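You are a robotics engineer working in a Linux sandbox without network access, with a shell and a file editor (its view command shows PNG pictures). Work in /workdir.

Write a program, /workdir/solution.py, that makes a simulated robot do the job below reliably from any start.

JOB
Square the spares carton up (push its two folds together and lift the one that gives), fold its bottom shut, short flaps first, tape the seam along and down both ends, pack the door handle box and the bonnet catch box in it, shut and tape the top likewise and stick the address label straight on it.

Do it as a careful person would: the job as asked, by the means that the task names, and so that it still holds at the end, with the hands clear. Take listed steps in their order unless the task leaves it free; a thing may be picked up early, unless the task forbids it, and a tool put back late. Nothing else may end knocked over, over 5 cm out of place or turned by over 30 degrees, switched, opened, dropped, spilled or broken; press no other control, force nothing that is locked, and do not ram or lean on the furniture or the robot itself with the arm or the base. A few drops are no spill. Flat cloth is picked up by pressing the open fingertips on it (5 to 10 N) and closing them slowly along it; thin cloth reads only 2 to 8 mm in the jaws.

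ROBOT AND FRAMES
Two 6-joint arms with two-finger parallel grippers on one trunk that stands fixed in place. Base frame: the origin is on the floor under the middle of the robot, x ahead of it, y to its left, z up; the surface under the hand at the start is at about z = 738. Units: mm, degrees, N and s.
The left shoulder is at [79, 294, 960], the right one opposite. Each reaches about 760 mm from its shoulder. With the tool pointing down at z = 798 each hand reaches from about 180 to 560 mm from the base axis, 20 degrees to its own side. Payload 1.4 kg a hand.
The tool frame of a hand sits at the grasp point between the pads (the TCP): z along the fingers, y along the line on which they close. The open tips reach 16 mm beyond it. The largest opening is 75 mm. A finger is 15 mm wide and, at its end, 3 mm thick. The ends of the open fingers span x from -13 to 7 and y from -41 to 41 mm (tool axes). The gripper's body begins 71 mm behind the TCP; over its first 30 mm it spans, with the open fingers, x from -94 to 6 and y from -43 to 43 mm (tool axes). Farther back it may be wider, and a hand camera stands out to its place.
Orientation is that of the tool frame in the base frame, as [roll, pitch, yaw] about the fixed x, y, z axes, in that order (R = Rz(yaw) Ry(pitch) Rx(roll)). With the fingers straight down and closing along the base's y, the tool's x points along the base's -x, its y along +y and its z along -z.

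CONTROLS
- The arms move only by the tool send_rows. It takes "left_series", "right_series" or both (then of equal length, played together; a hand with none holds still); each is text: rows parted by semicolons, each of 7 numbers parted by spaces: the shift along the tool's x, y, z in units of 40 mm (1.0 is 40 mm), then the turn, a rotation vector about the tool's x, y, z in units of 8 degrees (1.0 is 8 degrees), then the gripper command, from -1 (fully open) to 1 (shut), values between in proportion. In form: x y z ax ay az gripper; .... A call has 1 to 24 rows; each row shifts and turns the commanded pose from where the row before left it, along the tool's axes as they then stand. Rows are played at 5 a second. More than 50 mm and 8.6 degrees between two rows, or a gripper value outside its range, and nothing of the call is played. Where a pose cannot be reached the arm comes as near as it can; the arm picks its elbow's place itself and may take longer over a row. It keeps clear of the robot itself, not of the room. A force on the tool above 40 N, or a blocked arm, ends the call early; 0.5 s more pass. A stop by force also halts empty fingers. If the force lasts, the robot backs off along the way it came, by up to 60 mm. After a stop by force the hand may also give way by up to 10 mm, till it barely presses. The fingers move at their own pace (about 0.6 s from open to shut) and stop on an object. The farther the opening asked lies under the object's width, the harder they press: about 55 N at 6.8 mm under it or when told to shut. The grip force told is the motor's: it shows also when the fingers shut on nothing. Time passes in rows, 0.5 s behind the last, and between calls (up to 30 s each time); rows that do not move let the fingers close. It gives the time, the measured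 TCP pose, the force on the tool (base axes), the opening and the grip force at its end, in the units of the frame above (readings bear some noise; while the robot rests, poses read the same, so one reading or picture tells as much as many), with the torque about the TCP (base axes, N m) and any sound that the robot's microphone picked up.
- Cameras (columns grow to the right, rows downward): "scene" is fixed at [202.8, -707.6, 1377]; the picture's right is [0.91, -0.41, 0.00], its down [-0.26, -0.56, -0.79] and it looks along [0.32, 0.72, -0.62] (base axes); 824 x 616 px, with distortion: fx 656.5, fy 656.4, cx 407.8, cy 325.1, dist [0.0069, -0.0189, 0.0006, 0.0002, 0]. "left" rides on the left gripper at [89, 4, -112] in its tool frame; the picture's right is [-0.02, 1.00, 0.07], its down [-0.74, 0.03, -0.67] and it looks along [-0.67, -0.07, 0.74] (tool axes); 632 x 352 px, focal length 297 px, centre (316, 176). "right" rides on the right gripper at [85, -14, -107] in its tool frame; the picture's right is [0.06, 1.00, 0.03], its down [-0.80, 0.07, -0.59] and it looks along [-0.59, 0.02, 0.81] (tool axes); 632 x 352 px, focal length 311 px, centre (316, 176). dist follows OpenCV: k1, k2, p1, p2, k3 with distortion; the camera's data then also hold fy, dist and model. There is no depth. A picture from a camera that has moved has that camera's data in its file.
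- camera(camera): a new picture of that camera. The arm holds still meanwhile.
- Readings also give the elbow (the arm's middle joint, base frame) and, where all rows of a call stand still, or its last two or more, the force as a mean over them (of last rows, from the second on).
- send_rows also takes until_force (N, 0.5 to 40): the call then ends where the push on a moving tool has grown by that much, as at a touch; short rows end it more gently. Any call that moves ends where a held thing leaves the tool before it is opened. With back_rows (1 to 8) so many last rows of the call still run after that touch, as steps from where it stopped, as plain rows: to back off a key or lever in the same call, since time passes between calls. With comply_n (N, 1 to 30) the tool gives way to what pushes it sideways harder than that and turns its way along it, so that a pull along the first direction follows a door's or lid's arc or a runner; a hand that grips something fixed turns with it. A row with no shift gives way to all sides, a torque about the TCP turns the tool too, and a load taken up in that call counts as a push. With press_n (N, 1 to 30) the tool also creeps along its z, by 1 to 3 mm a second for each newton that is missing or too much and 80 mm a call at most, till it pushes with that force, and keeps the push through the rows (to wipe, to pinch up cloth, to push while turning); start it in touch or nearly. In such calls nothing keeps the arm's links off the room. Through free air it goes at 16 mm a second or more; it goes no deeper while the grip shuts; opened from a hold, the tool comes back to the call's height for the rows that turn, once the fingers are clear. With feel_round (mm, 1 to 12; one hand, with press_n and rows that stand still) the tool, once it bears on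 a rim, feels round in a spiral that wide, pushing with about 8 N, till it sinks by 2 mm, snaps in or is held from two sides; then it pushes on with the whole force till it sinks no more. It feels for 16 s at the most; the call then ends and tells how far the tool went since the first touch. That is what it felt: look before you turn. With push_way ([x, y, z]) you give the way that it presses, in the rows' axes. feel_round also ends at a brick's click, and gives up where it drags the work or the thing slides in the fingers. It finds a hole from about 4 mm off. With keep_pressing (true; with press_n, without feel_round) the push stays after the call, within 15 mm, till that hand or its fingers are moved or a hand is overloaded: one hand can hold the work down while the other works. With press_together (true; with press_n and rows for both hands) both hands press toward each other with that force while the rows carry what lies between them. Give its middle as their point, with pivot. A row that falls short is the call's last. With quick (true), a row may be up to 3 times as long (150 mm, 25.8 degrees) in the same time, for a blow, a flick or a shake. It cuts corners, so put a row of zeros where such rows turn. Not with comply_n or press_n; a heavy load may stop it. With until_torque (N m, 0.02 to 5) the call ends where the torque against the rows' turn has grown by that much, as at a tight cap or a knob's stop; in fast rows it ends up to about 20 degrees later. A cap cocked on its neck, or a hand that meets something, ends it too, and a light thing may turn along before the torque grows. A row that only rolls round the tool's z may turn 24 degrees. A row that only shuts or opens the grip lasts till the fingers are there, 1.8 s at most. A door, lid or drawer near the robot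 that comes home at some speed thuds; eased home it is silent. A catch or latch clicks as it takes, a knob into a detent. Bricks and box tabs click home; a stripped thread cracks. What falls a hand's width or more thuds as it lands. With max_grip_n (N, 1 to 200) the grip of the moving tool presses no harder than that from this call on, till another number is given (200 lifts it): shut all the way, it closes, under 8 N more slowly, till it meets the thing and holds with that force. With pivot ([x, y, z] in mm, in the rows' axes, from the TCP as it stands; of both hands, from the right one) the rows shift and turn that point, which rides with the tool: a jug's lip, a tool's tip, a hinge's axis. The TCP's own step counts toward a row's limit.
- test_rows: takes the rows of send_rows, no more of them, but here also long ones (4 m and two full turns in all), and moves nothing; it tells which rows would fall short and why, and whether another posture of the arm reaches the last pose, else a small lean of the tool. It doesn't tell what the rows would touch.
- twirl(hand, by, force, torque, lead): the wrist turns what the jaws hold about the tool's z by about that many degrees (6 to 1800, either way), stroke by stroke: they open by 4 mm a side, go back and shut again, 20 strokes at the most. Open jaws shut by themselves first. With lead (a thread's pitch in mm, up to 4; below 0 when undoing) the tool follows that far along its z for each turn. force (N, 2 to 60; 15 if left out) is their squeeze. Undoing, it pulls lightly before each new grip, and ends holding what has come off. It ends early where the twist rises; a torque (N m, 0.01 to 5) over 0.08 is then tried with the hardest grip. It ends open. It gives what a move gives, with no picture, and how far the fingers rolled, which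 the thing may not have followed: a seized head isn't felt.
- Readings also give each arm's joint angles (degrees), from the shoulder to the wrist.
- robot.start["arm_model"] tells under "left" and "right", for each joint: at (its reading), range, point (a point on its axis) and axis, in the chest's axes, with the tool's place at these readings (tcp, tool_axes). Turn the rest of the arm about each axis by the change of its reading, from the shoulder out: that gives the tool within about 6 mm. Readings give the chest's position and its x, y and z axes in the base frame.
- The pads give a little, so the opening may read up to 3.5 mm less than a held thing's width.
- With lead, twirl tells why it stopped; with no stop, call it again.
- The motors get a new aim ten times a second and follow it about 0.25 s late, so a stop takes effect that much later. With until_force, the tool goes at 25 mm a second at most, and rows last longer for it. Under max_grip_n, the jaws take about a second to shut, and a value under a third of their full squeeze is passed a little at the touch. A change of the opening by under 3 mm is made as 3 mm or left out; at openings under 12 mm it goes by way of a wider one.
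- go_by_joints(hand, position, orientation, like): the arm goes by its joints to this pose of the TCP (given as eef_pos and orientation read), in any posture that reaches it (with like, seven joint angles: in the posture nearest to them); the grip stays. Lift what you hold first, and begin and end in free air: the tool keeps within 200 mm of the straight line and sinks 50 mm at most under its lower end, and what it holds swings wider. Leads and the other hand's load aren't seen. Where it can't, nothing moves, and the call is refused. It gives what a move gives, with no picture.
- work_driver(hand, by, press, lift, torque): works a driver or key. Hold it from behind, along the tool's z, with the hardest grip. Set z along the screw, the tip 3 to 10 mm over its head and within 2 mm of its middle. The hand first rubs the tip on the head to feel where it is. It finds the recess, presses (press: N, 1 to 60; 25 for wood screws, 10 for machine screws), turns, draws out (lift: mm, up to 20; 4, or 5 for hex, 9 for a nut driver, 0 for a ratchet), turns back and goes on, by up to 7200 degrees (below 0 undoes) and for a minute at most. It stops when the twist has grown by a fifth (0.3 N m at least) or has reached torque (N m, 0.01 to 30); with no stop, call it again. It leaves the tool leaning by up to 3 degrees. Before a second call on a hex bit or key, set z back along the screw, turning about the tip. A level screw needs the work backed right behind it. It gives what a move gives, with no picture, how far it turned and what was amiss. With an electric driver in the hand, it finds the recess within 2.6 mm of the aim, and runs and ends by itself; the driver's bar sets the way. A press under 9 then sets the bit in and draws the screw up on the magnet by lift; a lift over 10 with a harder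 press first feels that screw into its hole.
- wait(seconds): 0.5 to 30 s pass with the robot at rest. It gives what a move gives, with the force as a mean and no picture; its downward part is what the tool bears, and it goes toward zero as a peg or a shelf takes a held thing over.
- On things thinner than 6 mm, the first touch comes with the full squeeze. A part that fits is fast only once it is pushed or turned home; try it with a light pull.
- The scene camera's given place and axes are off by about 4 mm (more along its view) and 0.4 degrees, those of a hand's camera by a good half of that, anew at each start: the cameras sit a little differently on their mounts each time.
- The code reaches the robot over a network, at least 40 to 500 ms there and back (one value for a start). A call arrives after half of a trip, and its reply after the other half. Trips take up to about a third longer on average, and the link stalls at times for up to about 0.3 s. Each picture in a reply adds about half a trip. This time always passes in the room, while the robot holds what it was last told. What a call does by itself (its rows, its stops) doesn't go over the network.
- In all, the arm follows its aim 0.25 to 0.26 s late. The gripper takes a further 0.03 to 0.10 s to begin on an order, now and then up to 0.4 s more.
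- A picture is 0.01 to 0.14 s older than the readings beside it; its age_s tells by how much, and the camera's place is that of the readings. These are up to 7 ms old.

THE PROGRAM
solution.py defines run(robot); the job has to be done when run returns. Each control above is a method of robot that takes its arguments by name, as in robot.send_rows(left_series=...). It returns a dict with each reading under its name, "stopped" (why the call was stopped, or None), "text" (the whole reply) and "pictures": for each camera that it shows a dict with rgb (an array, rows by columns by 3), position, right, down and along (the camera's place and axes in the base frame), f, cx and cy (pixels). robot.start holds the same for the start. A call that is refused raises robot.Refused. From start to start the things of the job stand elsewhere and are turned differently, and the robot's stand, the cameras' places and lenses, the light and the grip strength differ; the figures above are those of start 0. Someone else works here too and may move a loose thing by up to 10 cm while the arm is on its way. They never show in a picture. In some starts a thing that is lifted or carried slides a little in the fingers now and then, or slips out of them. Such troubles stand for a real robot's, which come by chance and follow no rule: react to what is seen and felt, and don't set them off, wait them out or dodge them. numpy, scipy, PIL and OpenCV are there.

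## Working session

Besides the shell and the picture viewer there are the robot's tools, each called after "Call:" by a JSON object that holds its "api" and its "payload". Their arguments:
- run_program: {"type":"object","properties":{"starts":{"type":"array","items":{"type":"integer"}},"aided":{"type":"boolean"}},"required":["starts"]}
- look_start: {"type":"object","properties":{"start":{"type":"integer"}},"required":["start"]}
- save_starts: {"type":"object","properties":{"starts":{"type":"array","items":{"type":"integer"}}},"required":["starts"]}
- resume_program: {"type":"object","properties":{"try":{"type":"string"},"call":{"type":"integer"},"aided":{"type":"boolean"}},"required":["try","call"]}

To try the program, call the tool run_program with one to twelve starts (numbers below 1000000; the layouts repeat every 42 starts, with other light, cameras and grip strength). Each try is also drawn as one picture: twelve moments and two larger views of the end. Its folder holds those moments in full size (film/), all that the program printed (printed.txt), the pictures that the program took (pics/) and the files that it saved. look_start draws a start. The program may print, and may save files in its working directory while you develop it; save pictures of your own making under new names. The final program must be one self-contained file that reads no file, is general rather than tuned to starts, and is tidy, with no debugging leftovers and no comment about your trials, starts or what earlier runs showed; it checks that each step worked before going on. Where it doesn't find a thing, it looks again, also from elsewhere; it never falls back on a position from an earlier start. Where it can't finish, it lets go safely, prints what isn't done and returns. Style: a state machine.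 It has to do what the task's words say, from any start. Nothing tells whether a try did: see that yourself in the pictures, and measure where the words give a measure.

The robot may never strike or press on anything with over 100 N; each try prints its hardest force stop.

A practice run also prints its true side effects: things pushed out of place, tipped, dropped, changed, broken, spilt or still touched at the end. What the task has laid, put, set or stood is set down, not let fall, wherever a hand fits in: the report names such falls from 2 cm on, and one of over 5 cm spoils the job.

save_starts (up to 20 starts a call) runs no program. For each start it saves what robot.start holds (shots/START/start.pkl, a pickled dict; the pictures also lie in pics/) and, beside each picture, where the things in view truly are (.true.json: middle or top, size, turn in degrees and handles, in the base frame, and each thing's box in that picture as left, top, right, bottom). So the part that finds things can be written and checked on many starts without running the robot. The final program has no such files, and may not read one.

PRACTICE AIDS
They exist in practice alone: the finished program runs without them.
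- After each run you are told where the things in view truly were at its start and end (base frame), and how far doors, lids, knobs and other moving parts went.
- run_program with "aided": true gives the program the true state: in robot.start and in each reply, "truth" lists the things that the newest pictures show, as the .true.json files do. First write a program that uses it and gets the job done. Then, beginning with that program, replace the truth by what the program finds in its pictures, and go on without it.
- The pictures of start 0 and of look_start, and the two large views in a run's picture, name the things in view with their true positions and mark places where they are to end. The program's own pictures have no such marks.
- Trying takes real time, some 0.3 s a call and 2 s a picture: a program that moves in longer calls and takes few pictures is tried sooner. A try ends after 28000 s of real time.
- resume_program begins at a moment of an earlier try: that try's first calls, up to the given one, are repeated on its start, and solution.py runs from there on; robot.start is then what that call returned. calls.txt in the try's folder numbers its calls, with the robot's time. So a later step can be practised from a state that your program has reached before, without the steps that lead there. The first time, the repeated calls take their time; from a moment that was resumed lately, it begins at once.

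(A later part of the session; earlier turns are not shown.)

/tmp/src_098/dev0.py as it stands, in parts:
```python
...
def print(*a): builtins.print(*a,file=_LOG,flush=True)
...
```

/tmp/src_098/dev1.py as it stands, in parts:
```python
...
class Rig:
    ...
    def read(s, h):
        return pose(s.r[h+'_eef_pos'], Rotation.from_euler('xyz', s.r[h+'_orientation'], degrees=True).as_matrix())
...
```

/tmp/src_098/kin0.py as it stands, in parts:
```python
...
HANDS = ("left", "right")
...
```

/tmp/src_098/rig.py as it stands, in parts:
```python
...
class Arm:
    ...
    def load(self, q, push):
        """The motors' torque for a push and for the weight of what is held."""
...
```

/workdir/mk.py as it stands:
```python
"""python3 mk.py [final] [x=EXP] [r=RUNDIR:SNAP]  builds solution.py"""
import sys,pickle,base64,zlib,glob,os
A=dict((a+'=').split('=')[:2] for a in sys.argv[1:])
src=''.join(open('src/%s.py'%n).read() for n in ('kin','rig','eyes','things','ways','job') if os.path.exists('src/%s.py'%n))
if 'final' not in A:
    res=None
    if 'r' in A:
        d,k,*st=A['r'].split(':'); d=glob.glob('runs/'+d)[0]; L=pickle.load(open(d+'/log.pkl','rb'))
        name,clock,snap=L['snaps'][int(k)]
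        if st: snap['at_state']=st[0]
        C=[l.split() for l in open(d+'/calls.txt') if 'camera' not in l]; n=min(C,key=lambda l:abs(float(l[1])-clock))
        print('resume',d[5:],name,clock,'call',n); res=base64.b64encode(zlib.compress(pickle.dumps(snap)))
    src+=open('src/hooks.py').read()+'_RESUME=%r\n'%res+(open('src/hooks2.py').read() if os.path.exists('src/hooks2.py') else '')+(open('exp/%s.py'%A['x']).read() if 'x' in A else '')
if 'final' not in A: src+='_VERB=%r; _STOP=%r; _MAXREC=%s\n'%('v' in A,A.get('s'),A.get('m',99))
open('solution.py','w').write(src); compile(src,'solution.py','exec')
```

```bash
cd /workdir && cat src/rig.py
```

```text
# ---------------------------------------------------------------- moving the arms
# A way is a list of stations. A station is a true tool pose, or such a pose and the force
# with which the tool is to push there; the soft joints are sent that much beyond the pose.

NO_PUSH = np.zeros(3)
TRUNK = [block(np.eye(4), (-200, -438, 0), (168, 438, 860)),
         block(np.eye(4), (-100, -50, 0), (10, 50, 2000))]


class Trouble(Exception):
    """A step cannot go on as planned."""


class NoRoom(Trouble):
    """A move was not begun, because it is out of reach or something is in its way."""


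def other_hand(hand):
    return HANDS[hand == "left"]


def with_push(station):
    return station if isinstance(station, tuple) else (station, NO_PUSH)


def poses_of(way):
    return np.array([with_push(station)[0] for station in way])


class Arm:
    """One arm: where it is read, where it truly aims, and what it holds."""

    def __init__(self, hand, reply):
        self.hand = hand
        self.offsets = np.zeros(6)          # true joint angles less the read ones
        self.read_joints, self.push = np.zeros(6), NO_PUSH
        self.take(None)
        self.read(reply)
        self.opening = self.width
        self.rest_here()

    def read(self, reply):
        turn = Rotation.from_euler("xyz", reply[self.hand + "_orientation"], degrees=True)
        self.reading = pose(reply[self.hand + "_eef_pos"], turn.as_matrix())
        q = joints_for(self.hand, self.reading)[0]
        q += droop(self.hand, q, self.load(q, self.push))
        q[0] = np.clip(self.read_joints[0], q[0] - PLAY[0], q[0] + PLAY[0])
        self.read_joints = q
        self.width, self.posture = reply[self.hand + "_width"], list(reply[self.hand + "_joint angles"])

    def rest_here(self):
        self.command, self.joints = self.reading, self.read_joints + self.offsets
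        self.push, self.trim = NO_PUSH, np.zeros(6)

    def take(self, thing, grip=None):
        """Notes what the hand holds, by which grip, and from which point it then pushes."""
        self.thing, self.grip, self.held, self.point = thing, grip, (), TIP
        if thing:
            balls = thing.balls()
            self.held = np.c_[apply(inv(grip), balls[:, :3]), balls[:, 3]]
            self.point = apply(inv(grip), thing.point)

    @property
    def aim(self):
        return link_frames(self.hand, self.joints)[-1]

    @property
    def place(self):
        return link_frames(self.hand, self.read_joints + self.offsets)[-1]

    @property
    def busy(self):
        return len(self.held) > 0 or self.push.any()

    @property
    def holds(self):
        return bool(self.thing) and abs(self.width + 1 - self.thing.girth) < 9

    @property
    def lag(self):
        """From where the point that pushes is, to where it should be."""
        return apply(self.aim, self.point) - apply(self.place, self.point)

    def balls(self):
        return shunned(arm_balls(self.hand, self.joints, self.width, self.held))

    def sweeps(self, way):
        """The balls of the arm at all stations of a way."""
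        q = self.solve(poses_of(way))[0]
        centres, radii = shunned(arm_balls(self.hand, q, self.width, self.held))
        return centres.reshape(-1, 3), np.tile(radii, len(way))

    def solve(self, poses):
        q, margin = joints_for(self.hand, poses)
        read = q - self.offsets
        return q, np.minimum(margin, np.minimum(read - JOINT_LOW, JOINT_HIGH - read).min(-1))

    def takes(self, postures, poses):
        """Whether the arm takes just these postures for their poses, with room to spare."""
        q, margin = self.solve(poses)
        return (np.abs(q - postures).max(-1) < 1) & (margin > 6)

    def load(self, q, push):
        """The motors' torque for a push and for the weight of what is held."""
        tool = link_frames(self.hand, q)[-1]
        torque = jacobian(self.hand, q, apply(tool, self.point))[:, :3] @ push
        if self.thing:
            balance = apply(tool @ inv(self.grip), self.thing.balance)
            torque += jacobian(self.hand, q, balance)[:, 2] * self.thing.weight
        return torque

    def command_for(self, q, push):
        load = self.load(q, push)
        q = q - self.offsets - droop(self.hand, q, load) + self.trim + np.degrees(load / STIFFNESS)
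        return link_frames(self.hand, np.clip(q, JOINT_LOW + 2, JOINT_HIGH - 2))[-1]

    def series(self, commands):
        """The text of the rows that lead from the present command through some others."""
        grip, lines = np.clip(1 - self.opening / 37.5, -1, 1), []
        for a, b in itertools.pairwise([self.command, *commands]):
            step = inv(a) @ b
            numbers = [*step[:3, 3] / 40, *to_rotvec(step[:3, :3]) / 8, grip]
            lines.append(" ".join(f"{n:.5f}" for n in numbers))
        return "; ".join(lines)


class Rig:
    """Plans and plays the moves of both arms."""

    def __init__(self, robot):
        self.robot = robot
        self.arms = {hand: Arm(hand, robot.start) for hand in HANDS}
        self.sounds = ""

    def note(self, reply):
        for arm in self.arms.values():
            arm.read(reply)
        self.sounds += str(reply.get("heard") or "")

    def wait(self, seconds):
        self.note(self.robot.wait(seconds=seconds))

    def play(self, rows, **options):
        """Plays rows of (joint angles, push, command) for one hand or both."""
        for first in range(0, len(next(iter(rows.values()))), 24):
            call = {self.arms[hand]: rows[hand][first:first + 24] for hand in rows}
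            reply = self.robot.send_rows(**options, **{
                arm.hand + "_series": arm.series([row[2] for row in call[arm]]) for arm in call})
            for arm in call:
                arm.joints, arm.push, arm.command = call[arm][-1]
            self.note(reply)
            if reply["stopped"]:
                for arm in call:
                    arm.rest_here()
                raise Trouble(reply["stopped"])
            for hand in rows:
                if f"{hand} hand out of reach" in reply["text"]:
                    self.realign(hand)

    def rows_along(self, legs, step, turn):
        """Cuts legs into rows; a leg gives, for each hand, joint angles and push at t in 0..1."""
        rows = {hand: [] for hand in legs[0]}
        last = {hand: self.arms[hand].command for hand in rows}
        loaded = {hand: self.arms[hand].command_for(*at(0)) for hand, at in legs[0].items()}
        for left in range(round(max(apart(last[hand], loaded[hand])[1] for hand in rows) / 4), 0, -1):
            for hand, at in legs[0].items():
                last[hand] = blend(last[hand], loaded[hand], 1 / left)
                rows[hand].append((*at(0), last[hand]))
        for leg in legs:
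            count = 1
            for hand, at in leg.items():
                point = pose(self.arms[hand].point)
                far, turned = apart(*[self.arms[hand].command_for(*at(t)) @ point for t in (0, 1)])
                count = max(count, math.ceil(max(far / step, turned / turn)))
            while True:
                new = {hand: [(*s, self.arms[hand].command_for(*s))
                              for s in map(at, np.linspace(0, 1, count + 1)[1:])]
                       for hand, at in leg.items()}
                steps = [apart(a, b) for hand in new for a, b in
                         itertools.pairwise([last[hand]] + [row[2] for row in new[hand]])]
                if np.all(np.max(steps, 0) < (48, 8.4)):
                    break
                count += 1 + count // 3
                if count > 300:
                    raise Trouble("the arm cannot follow that way")
            for hand in rows:
                rows[hand] += new[hand]
                last[hand] = new[hand][-1][2]
        return rows

    def follow(self, step=20, turn=6, **ways):
        """Takes the hands straight from station to station, in step with each other."""
        def line(arm, a, b):
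            point = pose(arm.point)

            def at(t):
                q, margin = arm.solve(blend(a[0] @ point, b[0] @ point, t) @ inv(point))
                if margin < -4:
                    raise NoRoom(f"the {arm.hand} hand cannot reach that pose")
                return q, a[1] + t * (b[1] - a[1])
            return at

        legs = [{} for _ in range(max(map(len, ways.values())))]
        for hand, way in ways.items():
            arm = self.arms[hand]
            way = [(arm.aim, arm.push)] + [with_push(s) for s in way + way[-1:] * len(legs)]
            for leg, (a, b) in zip(legs, itertools.pairwise(way)):
                leg[hand] = line(arm, a, b)
        self.play(self.rows_along(legs, step, turn))

    def go(self, step=20, turn=6, **stations):
        self.follow(step, turn, **{hand: [station] for hand, station in stations.items()})

    def jaws(self, squeeze=200, **openings):
        rows = {}
        for hand, opening in openings.items():
            arm = self.arms[hand]
            arm.opening = opening
            rows[hand] = [(arm.joints, arm.push, arm.command)]
        self.play(rows, max_grip_n=squeeze)

    def settle(self, hand):
        """Takes out, in free air, what friction leaves between aim and place."""
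        arm = self.arms[hand]
        arm.trim = arm.trim + np.clip(arm.joints - arm.read_joints - arm.offsets, -2, 2)
        self.go(**{hand: arm.aim})

    def track(self, hand, way):
        """Rolls along a surface, and takes out at each station how far the hand has strayed."""
        arm = self.arms[hand]
        for T, push in way:
            self.go(8, 4, **{hand: (T, push)})
            normal = push / max(np.linalg.norm(push), 0.5)
            given = normal * (arm.lag @ normal)
            if np.linalg.norm(arm.lag - given) > 45:
                raise Trouble(f"the {hand} hand has strayed from its way")
            strayed = arm.solve(shifted(T, -given))[0] - arm.read_joints - arm.offsets
            arm.trim = arm.trim + 0.7 * np.clip(strayed, -2.5, 2.5)

    def realign(self, hand):
        """Makes the robot's commanded pose agree with the one that is kept here."""
        arm = self.arms[hand]
        for arm.command in (arm.command, arm.reading):
            turn = Rotation.from_matrix(arm.command[:3, :3]).as_euler("xyz", degrees=True)
            with suppress(self.robot.Refused):
                return self.note(self.robot.go_by_joints(
                    hand=hand, position=arm.command[:3, 3].tolist(), orientation=turn.tolist(),
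                    like=arm.posture))
        raise Trouble(f"the {hand} hand is at the end of its reach")

    def steer(self, stations, squeeze):
        """Brings what both hands squeeze along a direction on to its place against friction."""
        lead = {hand: np.zeros(3) for hand in stations}
        for _ in range(2):
            miss = {hand: (self.arms[hand].lag - lead[hand]) * (1, 1, 0) for hand in stations}
            common = sum(miss.values()) @ squeeze / 2
            for hand in stations:
                lead[hand] += 0.7 * (miss[hand] + (common - miss[hand] @ squeeze) * squeeze)
            self.go(8, **{hand: (shifted(T, lead[hand]), push) for hand, (T, push) in stations.items()})

    def bend(self, hand, stroke, inward):
        """One hand bends a flap along a stroke, and the other holds against it. Early in the
        stroke, both push harder till they have come as near to each other as they should."""
        def push_to(stations, extra=0):
            stations = [(T, push + extra * inward) for T, push in stations]
            self.follow(6, 5, **{hand: stations, holder.hand: [
                (hold, down - (push @ inward) * inward) for _, push in stations]})

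        pusher, holder = self.arms[hand], self.arms[other_hand(hand)]
        hold, down, more = holder.aim, holder.push * Z, 0
        slack = holder.lag * down.any()
        push_to(stroke[:1])
        for station in stroke[1:4]:
            for _ in range(4):
                push_to([station], more)
                lag = (pusher.lag - holder.lag + slack) @ inward
                more += np.clip(0.08 * (lag + 2), -1.5, 1.5)
                if lag < 5:
                    break
            if lag > 15:
                raise Trouble("a flap does not give")
        push_to(stroke[4:])

    def clearance(self, hand, q, blocks, opening, held, other, touching=False):
        """The least gap of each posture; with touching, the fingertips are left out."""
        balls = arm_balls(hand, q, opening, held)
        gaps = gaps_to_blocks(balls, blocks + TRUNK)
        upper, lower = [(balls[0][..., part, :], balls[1][part])
                        for part in (slice(0, 4), slice(11, None))]
        gap = np.minimum(gaps[..., 1:-4 if touching else None].min(-1),
                         gap_between(upper, lower) - 10)
        return gap if other is None else np.minimum(gap, gap_between(shunned(balls), other) - 15)

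    def rate(self, hand, poses, blocks, opening=0, held=(), other=None):
        """For each row of poses, the least room that it leaves, in mm or in degrees of a joint."""
        q, room = self.arms[hand].solve(poses)
        room = room.min(-1)
        near = room > -5
        if near.any():
            gaps = [self.clearance(hand, some, blocks, opening, held, other, touching=True).min(-1)
                    for some in np.array_split(q[near], 1 + near.sum() // 150)]
            room[near] = np.minimum(room[near], np.concatenate(gaps))
        return room

    def choose(self, hand, make, options, blocks, cost=lambda *option: 0, ample=10, **carried):
        """Of all combinations of options, the one for which make gives the best way."""
        options = list(itertools.product(*options))
        room = self.rate(hand, np.array([poses_of(make(*o)) for o in options]), blocks, **carried)
        merit = 4 * np.minimum(room, ample) + 20 * np.minimum(room, 2) - [cost(*o) for o in options]
        if room[merit.argmax()] < -3:
            raise NoRoom(f"the {hand} hand has no room for that")
        return options[merit.argmax()]

    def swing(self, hand, postures):
        """Takes an arm straight by its joints through some postures."""
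        def line(a, b):
            return {hand: lambda t: (a + t * (b - a), NO_PUSH)}

        arm = self.arms[hand]
        arm.trim = np.zeros(6)
        legs = [line(a, b) for a, b in itertools.pairwise([arm.joints, *postures])]
        self.play(self.rows_along(legs, *((25, 6) if arm.thing else (40, 8))))

    def travel(self, hand, goal, blocks, berth=12):
        """Takes a hand through free air, by way of up to two other postures."""
        arm, other = self.arms[hand], self.arms[other_hand(hand)].balls()
        start, (end, margin) = arm.joints, arm.solve(with_push(goal)[0])
        if margin < -3 or gap_between(arm.sweeps([goal]), other) < 5:
            raise NoRoom(f"the {hand} hand cannot reach that pose")

        def gap(q):
            return self.clearance(hand, q, blocks, max(arm.width, arm.opening), arm.held, other)

        def free(a, b):
            t = np.linspace(0, 1, 4 + int(np.abs(b - a).max() / 2.5))
            gaps = gap(a + t[:, None] * (b - a))
            ends = np.minimum(gaps[0] - 2 + 40 * t, gaps[-1] + 38 - 40 * t)
            return np.all(gaps >= np.minimum(berth, ends))

        if free(start, end):
            return self.swing(hand, [end])
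        random = np.random.default_rng(0)
        vias = (start + (end - start) * np.clip(random.uniform(-0.5, 1.5, (1500, 1)), 0, 1)
                + random.normal(size=(1500, 6)) * random.uniform(4, 35, (1500, 1)))
        vias = np.clip(vias, JOINT_LOW + 14, JOINT_HIGH - 14)
        vias = vias[arm.takes(vias, link_frames(hand, vias)[-1]) & (gap(vias) > 1.6 * berth)]
        vias = vias[np.argsort(sum(np.linalg.norm(vias - q, axis=1) for q in (start, end)))]
        firsts, lasts = [], []
        for via in vias[:400]:
            out, back = free(start, via), free(via, end)
            if out and back:
                return self.swing(hand, [via, end])
            firsts += [via] if out else []
            lasts += [via] if back else []
        for a, b in itertools.product(firsts[:40], lasts[:40]):
            if free(a, b):
                return self.swing(hand, [a, b, end])
        if berth > 3:
            return self.travel(hand, goal, blocks, 3)
        raise NoRoom(f"the {hand} hand finds no free way")
```

```bash
cd /workdir && awk '$2>1385 && $2<1440' runs/098_start412/calls.txt | tr '\n' ';'; cat > /tmp/t3.py <<'E'
exec(open('/workdir/tools/snap.py').read())
import bisect
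for d in sorted(glob.glob('runs/09[0256]_*')):
    try: L=pickle.load(open(d+'/log.pkl','rb'))
    except Exception: continue
    ts=[s[1] for s in L['snaps']]; last={}; out=[]
    for n,kw,r in L['calls']:
        if 'clock' not in r: continue
        st=L['snaps'][max(bisect.bisect_left(ts,r['clock'])-1,0)][0]
        for t in r.get('truth') or []:
            if 'flap' in t['name'] and 'now' in t:
                a=last.get(t['name'],t['now']); last[t['name']]=t['now']
                nm=''.join(w[0] for w in t['name'].split()[2:4])
                if t['now']<-3 and t['now']<a-2.5 and st not in('stand_up','turn','check_turn','square') and not (st=='fold_short' and nm[0]=='l' and t['now']>-17):
                    out.append('%s@%d %s %.0f>%.0f %s'%(st,r['clock'],nm,a,t['now'],''.join(h[0] for h in HANDS if h+'_series' in kw)))
    if out: print(d[5:],' | '.join(out))
E
python3 /tmp/t3.py | cut -c1-260
```

```text
660 1386.0 s send_rows;661 1389.9 s send_rows;662 1391.2 s wait;663 1391.5 s camera;664 1393.5 s send_rows;665 1394.7 s send_rows;666 1396.0 s wait;667 1396.3 s camera;668 1397.7 s wait;669 1398.0 s camera;670 1406.1 s send_rows;671 1408.3 s send_rows;672 1411.2 s send_rows;673 1416.9 s send_rows;674 1419.1 s send_rows;675 1420.3 s send_rows;676 1421.5 s send_rows;677 1424.4 s send_rows;678 1427.0 s send_rows;679 1428.4 s send_rows;680 1429.7 s wait;681 1430.0 s camera;682 1433.0 s send_rows;683 1434.3 s send_rows;684 1435.6 s wait;685 1435.9 s camera;686 1437.3 s wait;687 1437.6 s camera;090_start252 fold_long@456 fb -0>-15 l | pack@1708 lt -0>-3 l | fold_long@1877 bt 0>-8 l
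090_start254 fold_long@561 fb -1>-15 l | fold_long@1461 bt 1>-9 l
090_start256 fold_long@667 fb -0>-13 l | fold_long@1529 bt 1>-7 l
090_start258 fold_long@548 fb -0>-14 l | fold_long@1373 bt 1>-6 l
090_start260 fold_long@562 fb -1>-17 l | fold_long@1466 bt 1>-9 l
090_start261 fold_long@537 fb -1>-14 l | fold_long@1292 bt 0>-8 l
090_start263 fold_long@518 fb -0>-14 l | fold_long@1394 bt 0>-10 l
090_start265 fold_long@458 fb -0>-15 l | fold_long@1284 bt 0>-8 l
090_start267 fold_long@703 fb 0>-15 l | pack@1402 lt -0>-3 l | fold_long@1622 bt 1>-9 l
090_start268 fold_long@550 fb -0>-14 l | fold_long@1401 bt 1>-8 l
090_start269 fold_long@523 fb -1>-14 l | fold_long@1346 bt 1>-9 l
090_start270 fold_long@654 fb -0>-16 l | fold_long@1594 bt 0>-10 l
092_start330 fold_long@648 fb 0>-14 l | fold_long@1810 bt 1>-9 l
092_start331 fold_long@600 fb -1>-14 l | fold_long@1420 bt 0>-10 l
092_start332 fold_long@577 fb -0>-16 l | fold_long@1802 bt 1>-19 l
092_start333 fold_long@617 fb -1>-15 l | fold_long@1905 bt 1>-10 l
092_start334 fold_long@576 fb -0>-15 l
092_start335 fold_long@518 fb -0>-15 l | fold_long@2735 bt 0>-8 l
092_start337 fold_long@607 fb -0>-16 l | fold_long@607 ft 1>-3 l | fold_long@1494 bt 1>-10 l
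092_start339 fold_long@581 fb -0>-16 l
092_start341 fold_long@538 fb -0>-14 l | fold_long@1506 bt 0>-8 l
092_start343 fold_long@512 fb 0>-15 l | fold_long@1484 bt 0>-8 l
092_start346 fold_long@764 fb -1>-15 l | fold_long@1772 bt 1>-10 l
092_start348 fold_long@576 fb -0>-16 l | fold_long@1833 bt 0>-7 l
095_start337 fold_long@610 fb -0>-15 l | fold_long@1791 bt -0>-9 l
095_start350 fold_long@524 fb -1>-8 l | fold_long@1330 bt 0>-9 l
095_start355 fold_long@623 fb -0>-14 l | fold_long@1525 bt 1>-8 l
095_start357 fold_long@552 fb -1>-16 l | fold_long@1464 bt 0>-10 l
095_start358 fold_long@761 fb -1>-14 l | fold_long@1494 bt 1>-6 l
095_start359 fold_long@564 fb 0>-13 l | fold_long@1421 bt 0>-18 l
095_start365 fold_long@575 fb 0>-16 l | fold_long@1457 bt 0>-9 l
095_start369 fold_long@768 fb -0>-15 l | fold_long@1784 bt 1>-4 l | fold_long@1795 bt -4>-8 
095_start372 fold_long@655 fb 0>-14 l | fold_long@1655 bt 1>-6 l
095_start377 fold_long@478 fb -0>-15 l | fold_long@1299 bt 0>-9 l
095_start381 fold_long@548 fb -1>-14 l | fold_long@1476 bt 0>-10 l
095_start390 fold_long@566 fb -0>-15 l | recover@1412 ft -21>-48 l
096_start380 fold_long@503 fb -0>-15 l | fold_long@1354 bt 1>-10 l
096_start382 fold_long@830 fb 0>-12 l | fold_long@2052 bt 0>-7 l
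096_start384 fold_long@533 fb 0>-13 l | fold_long@1366 bt 0>-6 l
096_start386 fold_long@510 fb -1>-16 l | fold_long@1421 bt 1>-10 l
096_start390 fold_long@561 fb -0>-15 l | fold_long@1663 bt 0>-8 l
096_start391 fold_long@461 fb -0>-15 l | fold_long@1369 bt -0>-5 l
096_start393 fold_long@757 fb -1>-16 l | fold_long@1657 bt 0>-10 l
096_start394 fold_long@604 fb 0>-8 l | fold_long@1585 bt 0>-7 l
096_start395 fold_long@541 fb -1>-14 l | fold_long@1704 bt 1>-6 l
096_start396 fold_long@626 fb -0>-16 l | fold_long@1555 bt -0>-7 l
096_start398 fold_long@563 fb -0>-14 l | fold_long@1500 bt 0>-8 l
096_start402 fold_long@743 fb -0>-15 l
```

```bash
cd /workdir && python3 mk.py m=4
```

```text
(no output)
```

Call:
{"api": "run_program", "payload": {"starts": [412,418,420,429,430,431,454,419], "aided": true}}

```text
start 412: the program ran to its end; ended at 2070 s after 980 calls; force stops 0; side effects: none; picture: runs/099_start412/film.png
truly, at the start (base frame, mm): spares carton middle [364.0, -157.0, 740.0], turned -143.0 degrees; door handle box middle [522.0, 183.0, 755.0], turned 47.0 degrees; spares carton inside top [337.0, -121.0, 816.0], turned -143.0 degrees; bonnet catch box middle [598.0, -122.0, 756.0], turned -47.0 degrees; address label middle [628.0, 52.0, 813.0], turned -158.0 degrees; spares carton left wall middle [388.0, -139.0, 746.0], turned to 2.0 degrees (shut 90.0, open 0.0); spares carton left top flap middle [439.0, -206.0, 746.0], turned to 0.0 degrees (shut 90.0, open 0.0); spares carton front top flap middle [417.0, -228.0, 740.0], turned to 0.0 degrees (shut 90.0, open 0.0); spares carton left bottom flap middle [337.0, -71.0, 746.0], turned to 0.0 degrees (shut 90.0, open 0.0); spares carton front bottom flap middle [310.0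, -86.0, 740.0], turned to 0.0 degrees (shut 90.0, open 0.0); spares carton back wall middle [244.0, -247.0, 749.0], turned to 178.0 degrees (shut 90.0, open 0.0); spares carton back top flap middle [297.0, -318.0, 749.0], turned to 0.0 degrees (shut 90.0, open 0.0); spares carton back bottom flap middle [191.0, -176.0, 749.0], turned to 0.0 degrees (shut 90.0, open 0.0); leaflet middle [664.0, -312.0, 871.0], turned -135.0 degrees; label feeder middle [638.0, 28.0, 775.0], turned -158.0 degrees; blue tape gun middle [185.0, -528.0, 767.0], turned -35.0 degrees
truly, at the end (base frame, mm): spares carton middle [465.0, -38.0, 790.0], turned -44.0 degrees; address label middle [436.0, -69.0, 843.0], turned -133.0 degrees; spares carton back top flap middle [390.0, -126.0, 841.0], turned to 90.2 degrees (shut 90.0, open 0.0); spares carton back wall middle [363.0, -154.0, 790.0], turned to 92.4 degrees (shut 90.0, open 0.0); blue tape gun middle [195.0, -538.0, 767.0], turned -34.0 degrees; spares carton right top flap middle [463.0, -144.0, 837.0], turned to 90.0 degrees (shut 90.0, open 0.0); spares carton left top flap middle [365.0, -48.0, 837.0], turned to 90.0 degrees (shut 90.0, open 0.0); spares carton left wall middle [337.0, -23.0, 790.0], turned to 87.6 degrees (shut 90.0, open 0.0); spares carton front top flap middle [438.0, -66.0, 841.0], turned to 90.3 degrees (shut 90.0, open 0.0); spares carton right wall middle [492.0, -170.0, 790.0], turned to 87.6 degrees (shut 90.0, open 0.0)
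truly, parts that move: spares carton left wall turns from 90 (shut) to 0 (open) degrees: 2 at the start, 2 to 135 on the way, 87.6 at the end; spares carton left top flap turns from 90 (shut) to 0 (open) degrees: 0 at the start, -15.6 to 148.8 on the way, 90 at the end; spares carton front top flap turns from 90 (shut) to 0 (open) degrees: 0 at the start, -17.8 to 90.3 on the way, 90.3 at the end; spares carton left bottom flap turns from 90 (shut) to 0 (open) degrees: 0 at the start, -15.6 to 148.4 on the way, 89.7 at the end; spares carton front bottom flap turns from 90 (shut) to 0 (open) degrees: 0 at the start, -13.8 to 90.3 on the way, 90 at the end; spares carton back wall turns from 90 (shut) to 0 (open) degrees: 178 at the start, 45 to 178 on the way, 92.4 at the end; spares carton back top flap turns from 90 (shut) to 0 (open) degrees: 0 at the start, -12.3 to 90.3 on the way, 90.2 at the end; spares carton back bottom flap turns from 90 (shut) to 0 (open) degrees: 0 at the start, -15.7 to 90.3 on the way, 90 at the end

start 418: the program ran to its end; ended at 2534 s after 1289 calls; force stops 0; side effects: none; picture: runs/099_start418/film.png
truly, at the start (base frame, mm): spares carton middle [492.0, -204.0, 741.0], turned -76.0 degrees; door handle box middle [453.0, -4.0, 756.0], turned -89.0 degrees; spares carton inside top [449.0, -215.0, 817.0], turned -76.0 degrees; bonnet catch box middle [418.0, 168.0, 757.0], turned -55.0 degrees; address label middle [612.0, 81.0, 814.0], turned -84.0 degrees; spares carton left bottom flap middle [402.0, -196.0, 747.0], turned to 0.0 degrees (shut 90.0, open 0.0); spares carton front bottom flap middle [406.0, -226.0, 741.0], turned to 0.0 degrees (shut 90.0, open 0.0); spares carton left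 wall middle [485.0, -175.0, 747.0], turned to 2.0 degrees (shut 90.0, open 0.0); spares carton back bottom flap middle [442.0, -371.0, 750.0], turned to 0.0 degrees (shut 90.0, open 0.0); spares carton left top flap middle [567.0, -155.0, 747.0], turned to 0.0 degrees (shut 90.0, open 0.0); spares carton front top flap middle [578.0, -183.0, 741.0], turned to 0.0 degrees (shut 90.0, open 0.0); spares carton back wall middle [528.0, -350.0, 750.0], turned to 178.0 degrees (shut 90.0, open 0.0); spares carton back top flap middle [615.0, -328.0, 750.0], turned to 0.0 degrees (shut 90.0, open 0.0)
truly, at the end (base frame, mm): spares carton middle [472.0, -44.0, 791.0], turned -44.0 degrees; address label middle [442.0, -76.0, 844.0], turned -136.0 degrees; spares carton back top flap middle [397.0, -132.0, 842.0], turned to 90.2 degrees (shut 90.0, open 0.0); spares carton back wall middle [370.0, -160.0, 791.0], turned to 92.5 degrees (shut 90.0, open 0.0); spares carton right top flap middle [470.0, -150.0, 838.0], turned to 90.0 degrees (shut 90.0, open 0.0); spares carton left top flap middle [372.0, -53.0, 838.0], turned to 90.0 degrees (shut 90.0, open 0.0); spares carton left wall middle [343.0, -28.0, 791.0], turned to 87.5 degrees (shut 90.0, open 0.0); spares carton front top flap middle [445.0, -71.0, 842.0], turned to 90.3 degrees (shut 90.0, open 0.0); spares carton right wall middle [498.0, -175.0, 791.0], turned to 87.5 degrees (shut 90.0, open 0.0)
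truly, parts that move: spares carton left bottom flap turns from 90 (shut) to 0 (open) degrees: 0 at the start, -16 to 148 on the way, 89.7 at the end; spares carton front bottom flap turns from 90 (shut) to 0 (open) degrees: 0 at the start, -14.8 to 90.3 on the way, 90 at the end; spares carton left wall turns from 90 (shut) to 0 (open) degrees: 2 at the start, 2 to 135 on the way, 87.5 at the end; spares carton back bottom flap turns from 90 (shut) to 0 (open) degrees: 0 at the start, -17.1 to 90.3 on the way, 90 at the end; spares carton left top flap turns from 90 (shut) to 0 (open) degrees: 0 at the start, -15.5 to 148.5 on the way, 90 at the end; spares carton front top flap turns from 90 (shut) to 0 (open) degrees: 0 at the start, -19.1 to 90.3 on the way, 90.3 at the end; spares carton back wall turns from 90 (shut) to 0 (open) degrees: 178 at the start, 45 to 178 on the way, 92.5 at the end; spares carton back top flap turns from 90 (shut) to 0 (open) degrees: 0 at the start, -9 to 90.3 on the way, 90.2 at the end

start 420: the program ran to its end; ended at 2197 s after 1054 calls; force stops 0; side effects: none; picture: runs/099_start420/film.png
truly, at the start (base frame, mm): spares carton middle [431.0, -83.0, 740.0], turned -82.0 degrees; door handle box middle [444.0, 151.0, 756.0], turned 150.0 degrees; spares carton inside top [387.0, -89.0, 817.0], turned -82.0 degrees; bonnet catch box middle [332.0, 216.0, 757.0], turned -171.0 degrees; address label middle [599.0, 128.0, 813.0], turned -85.0 degrees; spares carton back bottom flap middle [363.0, -243.0, 749.0], turned to 0.0 degrees (shut 90.0, open 0.0); spares carton front bottom flap middle [343.0, -95.0, 740.0], turned to 0.0 degrees (shut 90.0, open 0.0); spares carton left bottom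 flap middle [343.0, -64.0, 746.0], turned to 0.0 degrees (shut 90.0, open 0.0); spares carton back wall middle [451.0, -231.0, 749.0], turned to 178.0 degrees (shut 90.0, open 0.0); spares carton right bottom flap middle [371.0, -272.0, 742.0], turned to -0.0 degrees (shut 90.0, open 0.0); spares carton left wall middle [427.0, -53.0, 746.0], turned to 2.0 degrees (shut 90.0, open 0.0); spares carton right wall middle [456.0, -261.0, 742.0], turned to 2.0 degrees (shut 90.0, open 0.0); spares carton back top flap middle [539.0, -219.0, 749.0], turned to 0.0 degrees (shut 90.0, open 0.0); spares carton front top flap middle [519.0, -71.0, 740.0], turned to 0.0 degrees (shut 90.0, open 0.0); spares carton left top flap middle [511.0, -41.0, 746.0], turned to 0.0 degrees (shut 90.0, open 0.0); spares carton right top flap middle [540.0, -249.0, 742.0], turned to -0.0 degrees (shut 90.0, open 0.0)
truly, at the end (base frame, mm): spares carton middle [474.0, -66.0, 790.0], turned -48.0 degrees; address label middle [445.0, -96.0, 844.0], turned -138.0 degrees; spares carton back top flap middle [393.0, -147.0, 841.0], turned to 90.2 degrees (shut 90.0, open 0.0); spares carton back wall middle [365.0, -173.0, 791.0], turned to 92.1 degrees (shut 90.0, open 0.0); spares carton right top flap middle [465.0, -171.0, 837.0], turned to 89.9 degrees (shut 90.0, open 0.0); spares carton left top flap middle [374.0, -68.0, 837.0], turned to 89.9 degrees (shut 90.0, open 0.0); spares carton left wall middle [347.0, -41.0, 790.0], turned to 87.9 degrees (shut 90.0, open 0.0); spares carton front top flap middle [446.0, -91.0, 841.0], turned to 90.1 degrees (shut 90.0, open 0.0); spares carton right wall middle [491.0, -198.0, 790.0], turned to 87.9 degrees (shut 90.0, open 0.0)
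truly, parts that move: spares carton back bottom flap turns from 90 (shut) to 0 (open) degrees: 0 at the start, -18.9 to 90.3 on the way, 90 at the end; spares carton front bottom flap turns from 90 (shut) to 0 (open) degrees: 0 at the start, -15.3 to 90.3 on the way, 90 at the end; spares carton left bottom flap turns from 90 (shut) to 0 (open) degrees: 0 at the start, -15.8 to 148.9 on the way, 89.7 at the end; spares carton back wall turns from 90 (shut) to 0 (open) degrees: 178 at the start, 45 to 178 on the way, 92.1 at the end; spares carton right bottom flap turns from 90 (shut) to 0 (open) degrees: -0 at the start, -0.1 to 143.9 on the way, 89.7 at the end; spares carton left wall turns from 90 (shut) to 0 (open) degrees: 2 at the start, 2 to 135 on the way, 87.9 at the end; spares carton right wall turns from 90 (shut) to 0 (open) degrees: 2 at the start, 2 to 135 on the way, 87.9 at the end; spares carton back top flap turns from 90 (shut) to 0 (open) degrees: 0 at the start, -7.5 to 90.3 on the way, 90.2 at the end

start 429: the program ran to its end; ended at 1916 s after 930 calls; force stops 0; side effects: none; picture: runs/099_start429/film.png
truly, at the start (base frame, mm): spares carton middle [434.0, -2.0, 744.0], turned -66.0 degrees; door handle box middle [412.0, 299.0, 760.0], turned 9.0 degrees; spares carton inside top [393.0, -20.0, 821.0], turned -66.0 degrees; bonnet catch box middle [356.0, 184.0, 761.0], turned -30.0 degrees; address label middle [608.0, 197.0, 817.0], turned -72.0 degrees; spares carton left bottom flap middle [344.0, -9.0, 751.0], turned to 0.0 degrees (shut 90.0, open 0.0); spares carton front bottom flap middle [352.0, -38.0, 744.0], turned to 0.0 degrees (shut 90.0, open 0.0); spares carton left wall middle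 [422.0, 25.0, 751.0], turned to 2.0 degrees (shut 90.0, open 0.0); spares carton back bottom flap middle [413.0, -175.0, 753.0], turned to 0.0 degrees (shut 90.0, open 0.0); spares carton right bottom flap middle [428.0, -201.0, 747.0], turned to -0.0 degrees (shut 90.0, open 0.0); spares carton back wall middle [494.0, -140.0, 753.0], turned to 178.0 degrees (shut 90.0, open 0.0); spares carton left top flap middle [500.0, 59.0, 751.0], turned to 0.0 degrees (shut 90.0, open 0.0); spares carton front top flap middle [515.0, 33.0, 744.0], turned to 0.0 degrees (shut 90.0, open 0.0); spares carton right wall middle [506.0, -167.0, 747.0], turned to 2.0 degrees (shut 90.0, open 0.0); label feeder middle [632.0, 205.0, 780.0], turned -72.0 degrees; spares carton back top flap middle [575.0, -104.0, 753.0], turned to 0.0 degrees (shut 90.0, open 0.0)
truly, at the end (base frame, mm): spares carton middle [466.0, -42.0, 795.0], turned -45.0 degrees; address label middle [440.0, -73.0, 847.0], turned -135.0 degrees; spares carton back top flap middle [389.0, -128.0, 845.0], turned to 90.2 degrees (shut 90.0, open 0.0); spares carton back wall middle [362.0, -155.0, 795.0], turned to 92.5 degrees (shut 90.0, open 0.0); spares carton right top flap middle [461.0, -149.0, 841.0], turned to 90.0 degrees (shut 90.0, open 0.0); spares carton left top flap middle [366.0, -49.0, 841.0], turned to 90.0 degrees (shut 90.0, open 0.0); spares carton left wall middle [338.0, -23.0, 795.0], turned to 87.5 degrees (shut 90.0, open 0.0); spares carton front top flap middle [439.0, -69.0, 845.0], turned to 90.3 degrees (shut 90.0, open 0.0); spares carton right wall middle [489.0, -174.0, 795.0], turned to 87.5 degrees (shut 90.0, open 0.0)
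truly, parts that move: spares carton left bottom flap turns from 90 (shut) to 0 (open) degrees: 0 at the start, -15.6 to 148.8 on the way, 89.7 at the end; spares carton front bottom flap turns from 90 (shut) to 0 (open) degrees: 0 at the start, -13.1 to 90.3 on the way, 90 at the end; spares carton left wall turns from 90 (shut) to 0 (open) degrees: 2 at the start, 2 to 135 on the way, 87.5 at the end; spares carton back bottom flap turns from 90 (shut) to 0 (open) degrees: 0 at the start, -20.2 to 90.3 on the way, 90 at the end; spares carton right bottom flap turns from 90 (shut) to 0 (open) degrees: -0 at the start, -0 to 144.1 on the way, 89.7 at the end; spares carton back wall turns from 90 (shut) to 0 (open) degrees: 178 at the start, 45 to 178 on the way, 92.5 at the end; spares carton left top flap turns from 90 (shut) to 0 (open) degrees: 0 at the start, -15.5 to 149.2 on the way, 90 at the end; spares carton front top flap turns from 90 (shut) to 0 (open) degrees: 0 at the start, -20.1 to 90.3 on the way, 90.3 at the end

start 430: the program ran to its end; ended at 2216 s after 1136 calls; force stops 0; side effects: none; picture: runs/099_start430/film.png
truly, at the start (base frame, mm): spares carton middle [361.0, -210.0, 749.0], turned 111.0 degrees; door handle box middle [561.0, 186.0, 766.0], turned 98.0 degrees; spares carton inside top [402.0, -194.0, 825.0], turned 111.0 degrees; bonnet catch box middle [414.0, 97.0, 767.0], turned -43.0 degrees; address label middle [650.0, -15.0, 822.0], turned -113.0 degrees; spares carton left wall middle [371.0, -238.0, 755.0], turned to 2.0 degrees (shut 90.0, open 0.0); spares carton left top flap middle [292.0, -268.0, 755.0], turned to 0.0 degrees (shut 90.0, open 0.0); spares carton front top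 flap middle [278.0, -241.0, 749.0], turned to 0.0 degrees (shut 90.0, open 0.0); spares carton left bottom flap middle [451.0, -208.0, 755.0], turned to 0.0 degrees (shut 90.0, open 0.0); spares carton right bottom flap middle [377.0, -11.0, 751.0], turned to -0.0 degrees (shut 90.0, open 0.0); spares carton front bottom flap middle [444.0, -179.0, 749.0], turned to 0.0 degrees (shut 90.0, open 0.0); spares carton right wall middle [297.0, -41.0, 751.0], turned to 2.0 degrees (shut 90.0, open 0.0); spares carton back bottom flap middle [391.0, -38.0, 758.0], turned to 0.0 degrees (shut 90.0, open 0.0); spares carton back wall middle [308.0, -70.0, 758.0], turned to 178.0 degrees (shut 90.0, open 0.0); spares carton back top flap middle [225.0, -101.0, 758.0], turned to 0.0 degrees (shut 90.0, open 0.0); spares carton right top flap middle [218.0, -71.0, 751.0], turned to -0.0 degrees (shut 90.0, open 0.0)
truly, at the end (base frame, mm): spares carton middle [477.0, -35.0, 799.0], turned -44.0 degrees; address label middle [452.0, -63.0, 852.0], turned -133.0 degrees; spares carton back top flap middle [402.0, -123.0, 850.0], turned to 90.2 degrees (shut 90.0, open 0.0); spares carton back wall middle [376.0, -150.0, 799.0], turned to 92.5 degrees (shut 90.0, open 0.0); blue tape gun middle [122.0, -510.0, 776.0], turned -14.0 degrees; spares carton right top flap middle [475.0, -141.0, 846.0], turned to 89.9 degrees (shut 90.0, open 0.0); spares carton left top flap middle [378.0, -44.0, 846.0], turned to 89.9 degrees (shut 90.0, open 0.0); spares carton left wall middle [349.0, -19.0, 799.0], turned to 87.5 degrees (shut 90.0, open 0.0); spares carton front top flap middle [451.0, -63.0, 850.0], turned to 89.8 degrees (shut 90.0, open 0.0); leaflet middle [522.0, -457.0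, 879.0], turned -153.0 degrees; spares carton right wall middle [503.0, -167.0, 799.0], turned to 87.5 degrees (shut 90.0, open 0.0)
truly, parts that move: spares carton left wall turns from 90 (shut) to 0 (open) degrees: 2 at the start, 2 to 135 on the way, 87.5 at the end; spares carton left top flap turns from 90 (shut) to 0 (open) degrees: 0 at the start, -15.4 to 134.7 on the way, 89.9 at the end; spares carton front top flap turns from 90 (shut) to 0 (open) degrees: 0 at the start, -18.7 to 90.3 on the way, 89.8 at the end; spares carton left bottom flap turns from 90 (shut) to 0 (open) degrees: 0 at the start, -15.3 to 149.7 on the way, 89.7 at the end; spares carton right bottom flap turns from 90 (shut) to 0 (open) degrees: -0 at the start, -0.1 to 144.7 on the way, 89.7 at the end; spares carton front bottom flap turns from 90 (shut) to 0 (open) degrees: 0 at the start, -15.6 to 90.3 on the way, 90 at the end; spares carton right wall turns from 90 (shut) to 0 (open) degrees: 2 at the start, 2 to 92.2 on the way, 87.5 at the end; spares carton back bottom flap turns from 90 (shut) to 0 (open) degrees: 0 at the start, -19.3 to 90.3 on the way, 90 at the end

start 431: the program ran to its end; ended at 2282 s after 1097 calls; force stops 0; side effects: none; picture: runs/099_start431/film.png
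truly, at the start (base frame, mm): spares carton middle [512.0, -81.0, 738.0], turned -85.0 degrees; door handle box middle [367.0, 89.0, 754.0], turned 142.0 degrees; spares carton inside top [467.0, -85.0, 814.0], turned -85.0 degrees; bonnet catch box middle [349.0, 217.0, 755.0], turned 108.0 degrees; address label middle [494.0, 187.0, 811.0], turned -101.0 degrees; spares carton front bottom flap middle [423.0, -89.0, 738.0], turned to 0.0 degrees (shut 90.0, open 0.0); spares carton left bottom flap middle [424.0, -58.0, 744.0], turned to 0.0 degrees (shut 90.0, open 0.0); label feeder middle [519.0, 182.0, 773.0], turned -101.0 degrees; spares carton back bottom flap middle [436.0, -238.0, 747.0], turned to 0.0 degrees (shut 90.0, open 0.0); spares carton right bottom flap middle [442.0, -268.0, 740.0], turned to -0.0 degrees (shut 90.0, open 0.0); spares carton left wall middle [509.0, -51.0, 744.0], turned to 2.0 degrees (shut 90.0, open 0.0); spares carton back wall middle [524.0, -230.0, 747.0], turned to 178.0 degrees (shut 90.0, open 0.0); spares carton right wall middle [527.0, -261.0, 740.0], turned to 2.0 degrees (shut 90.0, open 0.0); spares carton left top flap middle [594.0, -44.0, 744.0], turned to 0.0 degrees (shut 90.0, open 0.0); spares carton front top flap middle [600.0, -73.0, 738.0], turned to 0.0 degrees (shut 90.0, open 0.0); spares carton back top flap middle [613.0, -223.0, 747.0], turned to 0.0 degrees (shut 90.0, open 0.0)
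truly, at the end (base frame, mm): spares carton middle [469.0, -49.0, 788.0], turned -46.0 degrees; address label middle [440.0, -80.0, 841.0], turned -134.0 degrees; spares carton back top flap middle [391.0, -135.0, 839.0], turned to 90.2 degrees (shut 90.0, open 0.0); spares carton back wall middle [364.0, -161.0, 788.0], turned to 92.5 degrees (shut 90.0, open 0.0); spares carton right top flap middle [464.0, -155.0, 835.0], turned to 89.9 degrees (shut 90.0, open 0.0); spares carton left top flap middle [370.0, -55.0, 835.0], turned to 89.9 degrees (shut 90.0, open 0.0); spares carton left wall middle [342.0, -29.0, 788.0], turned to 87.5 degrees (shut 90.0, open 0.0); spares carton front top flap middle [442.0, -76.0, 839.0], turned to 90.0 degrees (shut 90.0, open 0.0); spares carton right wall middle [491.0, -182.0, 788.0], turned to 87.5 degrees (shut 90.0, open 0.0)
truly, parts that move: spares carton front bottom flap turns from 90 (shut) to 0 (open) degrees: 0 at the start, -12.7 to 90.3 on the way, 90 at the end; spares carton left bottom flap turns from 90 (shut) to 0 (open) degrees: 0 at the start, -16.8 to 148.2 on the way, 89.7 at the end; spares carton back bottom flap turns from 90 (shut) to 0 (open) degrees: 0 at the start, -16.8 to 90.3 on the way, 90 at the end; spares carton right bottom flap turns from 90 (shut) to 0 (open) degrees: -0 at the start, -0 to 145 on the way, 89.7 at the end; spares carton left wall turns from 90 (shut) to 0 (open) degrees: 2 at the start, 2 to 135 on the way, 87.5 at the end; spares carton back wall turns from 90 (shut) to 0 (open) degrees: 178 at the start, 45 to 178 on the way, 92.5 at the end; spares carton right wall turns from 90 (shut) to 0 (open) degrees: 2 at the start, 2 to 135 on the way, 87.5 at the end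; spares carton left top flap turns from 90 (shut) to 0 (open) degrees: 0 at the start, -16.2 to 147.8 on the way, 89.9 at the end

start 454: the program ran to its end; ended at 1884 s after 999 calls; force stops 0; side effects: none; picture: runs/099_start454/film.png
truly, at the start (base frame, mm): spares carton middle [364.0, -157.0, 740.0], turned -143.0 degrees; door handle box middle [522.0, 183.0, 755.0], turned 47.0 degrees; spares carton inside top [337.0, -121.0, 816.0], turned -143.0 degrees; bonnet catch box middle [598.0, -122.0, 756.0], turned -47.0 degrees; address label middle [628.0, 52.0, 813.0], turned -158.0 degrees; spares carton back wall middle [244.0, -247.0, 749.0], turned to 178.0 degrees (shut 90.0, open 0.0); spares carton back bottom flap middle [191.0, -176.0, 749.0], turned to 0.0 degrees (shut 90.0, open 0.0); spares carton front bottom flap middle [310.0, -86.0, 740.0], turned to 0.0 degrees (shut 90.0, open 0.0); spares carton left wall middle [388.0, -139.0, 746.0], turned to 2.0 degrees (shut 90.0, open 0.0); spares carton left bottom flap middle [337.0, -71.0, 746.0], turned to 0.0 degrees (shut 90.0, open 0.0); spares carton back top flap middle [297.0, -318.0, 749.0], turned to 0.0 degrees (shut 90.0, open 0.0); spares carton front top flap middle [417.0, -228.0, 740.0], turned to 0.0 degrees (shut 90.0, open 0.0); spares carton left top flap middle [439.0, -206.0, 746.0], turned to 0.0 degrees (shut 90.0, open 0.0); label feeder middle [638.0, 28.0, 775.0], turned -158.0 degrees; leaflet middle [664.0, -312.0, 871.0], turned -135.0 degrees; blue tape gun middle [185.0, -528.0, 767.0], turned -35.0 degrees
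truly, at the end (base frame, mm): spares carton middle [466.0, -39.0, 790.0], turned -45.0 degrees; address label middle [437.0, -67.0, 843.0], turned -133.0 degrees; spares carton back top flap middle [388.0, -124.0, 841.0], turned to 90.2 degrees (shut 90.0, open 0.0); spares carton back wall middle [361.0, -151.0, 790.0], turned to 92.5 degrees (shut 90.0, open 0.0); spares carton right top flap middle [461.0, -145.0, 837.0], turned to 90.0 degrees (shut 90.0, open 0.0); blue tape gun middle [195.0, -542.0, 767.0], turned -35.0 degrees; spares carton left top flap middle [367.0, -45.0, 837.0], turned to 90.0 degrees (shut 90.0, open 0.0); spares carton left wall middle [339.0, -19.0, 790.0], turned to 87.5 degrees (shut 90.0, open 0.0); spares carton front top flap middle [439.0, -66.0, 841.0], turned to 90.3 degrees (shut 90.0, open 0.0); spares carton right wall middle [489.0, -171.0, 790.0], turned to 87.5 degrees (shut 90.0, open 0.0)
truly, parts that move: spares carton back wall turns from 90 (shut) to 0 (open) degrees: 178 at the start, 45 to 178 on the way, 92.5 at the end; spares carton back bottom flap turns from 90 (shut) to 0 (open) degrees: 0 at the start, -17.9 to 90.3 on the way, 90 at the end; spares carton front bottom flap turns from 90 (shut) to 0 (open) degrees: 0 at the start, -4.4 to 90.3 on the way, 90 at the end; spares carton left wall turns from 90 (shut) to 0 (open) degrees: 2 at the start, 2 to 135 on the way, 87.5 at the end; spares carton left bottom flap turns from 90 (shut) to 0 (open) degrees: 0 at the start, -15.9 to 148.2 on the way, 89.7 at the end; spares carton back top flap turns from 90 (shut) to 0 (open) degrees: 0 at the start, -5.3 to 90.3 on the way, 90.2 at the end; spares carton front top flap turns from 90 (shut) to 0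 (open) degrees: 0 at the start, -19.4 to 90.3 on the way, 90.3 at the end; spares carton left top flap turns from 90 (shut) to 0 (open) degrees: 0 at the start, -16 to 148.6 on the way, 90 at the end

start 419: the program ran to its end; ended at 1301 s after 752 calls; force stops 0; side effects: none; picture: runs/099_start419/film.png
truly, at the start (base frame, mm): spares carton middle [376.0, -118.0, 733.0], turned -97.0 degrees; door handle box middle [449.0, 54.0, 749.0], turned -47.0 degrees; spares carton inside top [332.0, -112.0, 810.0], turned -97.0 degrees; bonnet catch box middle [501.0, 201.0, 750.0], turned 159.0 degrees; address label middle [656.0, 40.0, 806.0], turned -142.0 degrees; spares carton back wall middle [356.0, -267.0, 742.0], turned to 178.0 degrees (shut 90.0, open 0.0); spares carton back bottom flap middle [268.0, -255.0, 742.0], turned to 0.0 degrees (shut 90.0, open 0.0); spares carton back top flap middle [445.0, -278.0, 742.0], turned to 0.0 degrees (shut 90.0, open 0.0); spares carton left wall middle [380.0, -88.0, 739.0], turned to 2.0 degrees (shut 90.0, open 0.0); spares carton front bottom flap middle [288.0, -106.0, 733.0], turned to 0.0 degrees (shut 90.0, open 0.0); spares carton front top flap middle [464.0, -129.0, 733.0], turned to 0.0 degrees (shut 90.0, open 0.0); spares carton left bottom flap middle [295.0, -77.0, 739.0], turned to 0.0 degrees (shut 90.0, open 0.0); spares carton left top flap middle [464.0, -99.0, 739.0], turned to 0.0 degrees (shut 90.0, open 0.0); blue tape gun middle [147.0, -481.0, 760.0], turned -39.0 degrees; leaflet middle [709.0, -376.0, 864.0], turned -137.0 degrees; label feeder middle [672.0, 20.0, 769.0], turned -142.0 degrees
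truly, at the end (base frame, mm): spares carton middle [434.0, -42.0, 784.0], turned -74.0 degrees; door handle box middle [400.0, -64.0, 757.0], turned -75.0 degrees; spares carton inside top [360.0, -64.0, 739.0], turned -74.0 degrees; bonnet catch box middle [501.0, 201.0, 750.0], turned 159.0 degrees; address label middle [656.0, 40.0, 806.0], turned -142.0 degrees; spares carton back top flap middle [288.0, -91.0, 872.0], turned to 0.3 degrees (shut 90.0, open 0.0); spares carton right top flap middle [391.0, -169.0, 869.0], turned to 0.0 degrees (shut 90.0, open 0.0); spares carton front top flap middle [433.0, -42.0, 872.0], turned to 0.9 degrees (shut 90.0, open 0.0); spares carton left top flap middle [331.0, 36.0, 869.0], turned to 0.2 degrees (shut 90.0, open 0.0); spares carton back wall middle [288.0, -91.0, 784.0], turned to 92.5 degrees (shut 90.0, open 0.0); spares carton right wall middle [391.0, -169.0, 784.0], turned to 87.5 degrees (shut 90.0, open 0.0); spares carton right bottom flap middle [379.0, -133.0, 737.0], turned to 89.9 degrees (shut 90.0, open 0.0); spares carton back bottom flap middle [325.0, -81.0, 733.0], turned to 90.2 degrees (shut 90.0, open 0.0); spares carton left wall middle [331.0, 36.0, 784.0], turned to 87.5 degrees (shut 90.0, open 0.0); spares carton front bottom flap middle [397.0, -53.0, 733.0], turned to 90.2 degrees (shut 90.0, open 0.0); spares carton left bottom flap middle [343.0, 0.0, 737.0], turned to 89.9 degrees (shut 90.0, open 0.0)
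truly, parts that move: spares carton back wall turns from 90 (shut) to 0 (open) degrees: 178 at the start, 45 to 178 on the way, 92.5 at the end; spares carton back bottom flap turns from 90 (shut) to 0 (open) degrees: 0 at the start, -19 to 90.3 on the way, 90.2 at the end; spares carton back top flap turns from 90 (shut) to 0 (open) degrees: 0 at the start, -1 to 2.8 on the way, 0.3 at the end; spares carton left wall turns from 90 (shut) to 0 (open) degrees: 2 at the start, 2 to 135 on the way, 87.5 at the end; spares carton front bottom flap turns from 90 (shut) to 0 (open) degrees: 0 at the start, -13.9 to 90.3 on the way, 90.2 at the end; spares carton front top flap turns from 90 (shut) to 0 (open) degrees: 0 at the start, -0.9 to 3.1 on the way, 0.9 at the end; spares carton left bottom flap turns from 90 (shut) to 0 (open) degrees: 0 at the start, -16.2 to 148.3 on the way, 89.9 at the end; spares carton left top flap turns from 90 (shut) to 0 (open) degrees: 0 at the start, 0 to 2.3 on the way, 0.2 at the end
```

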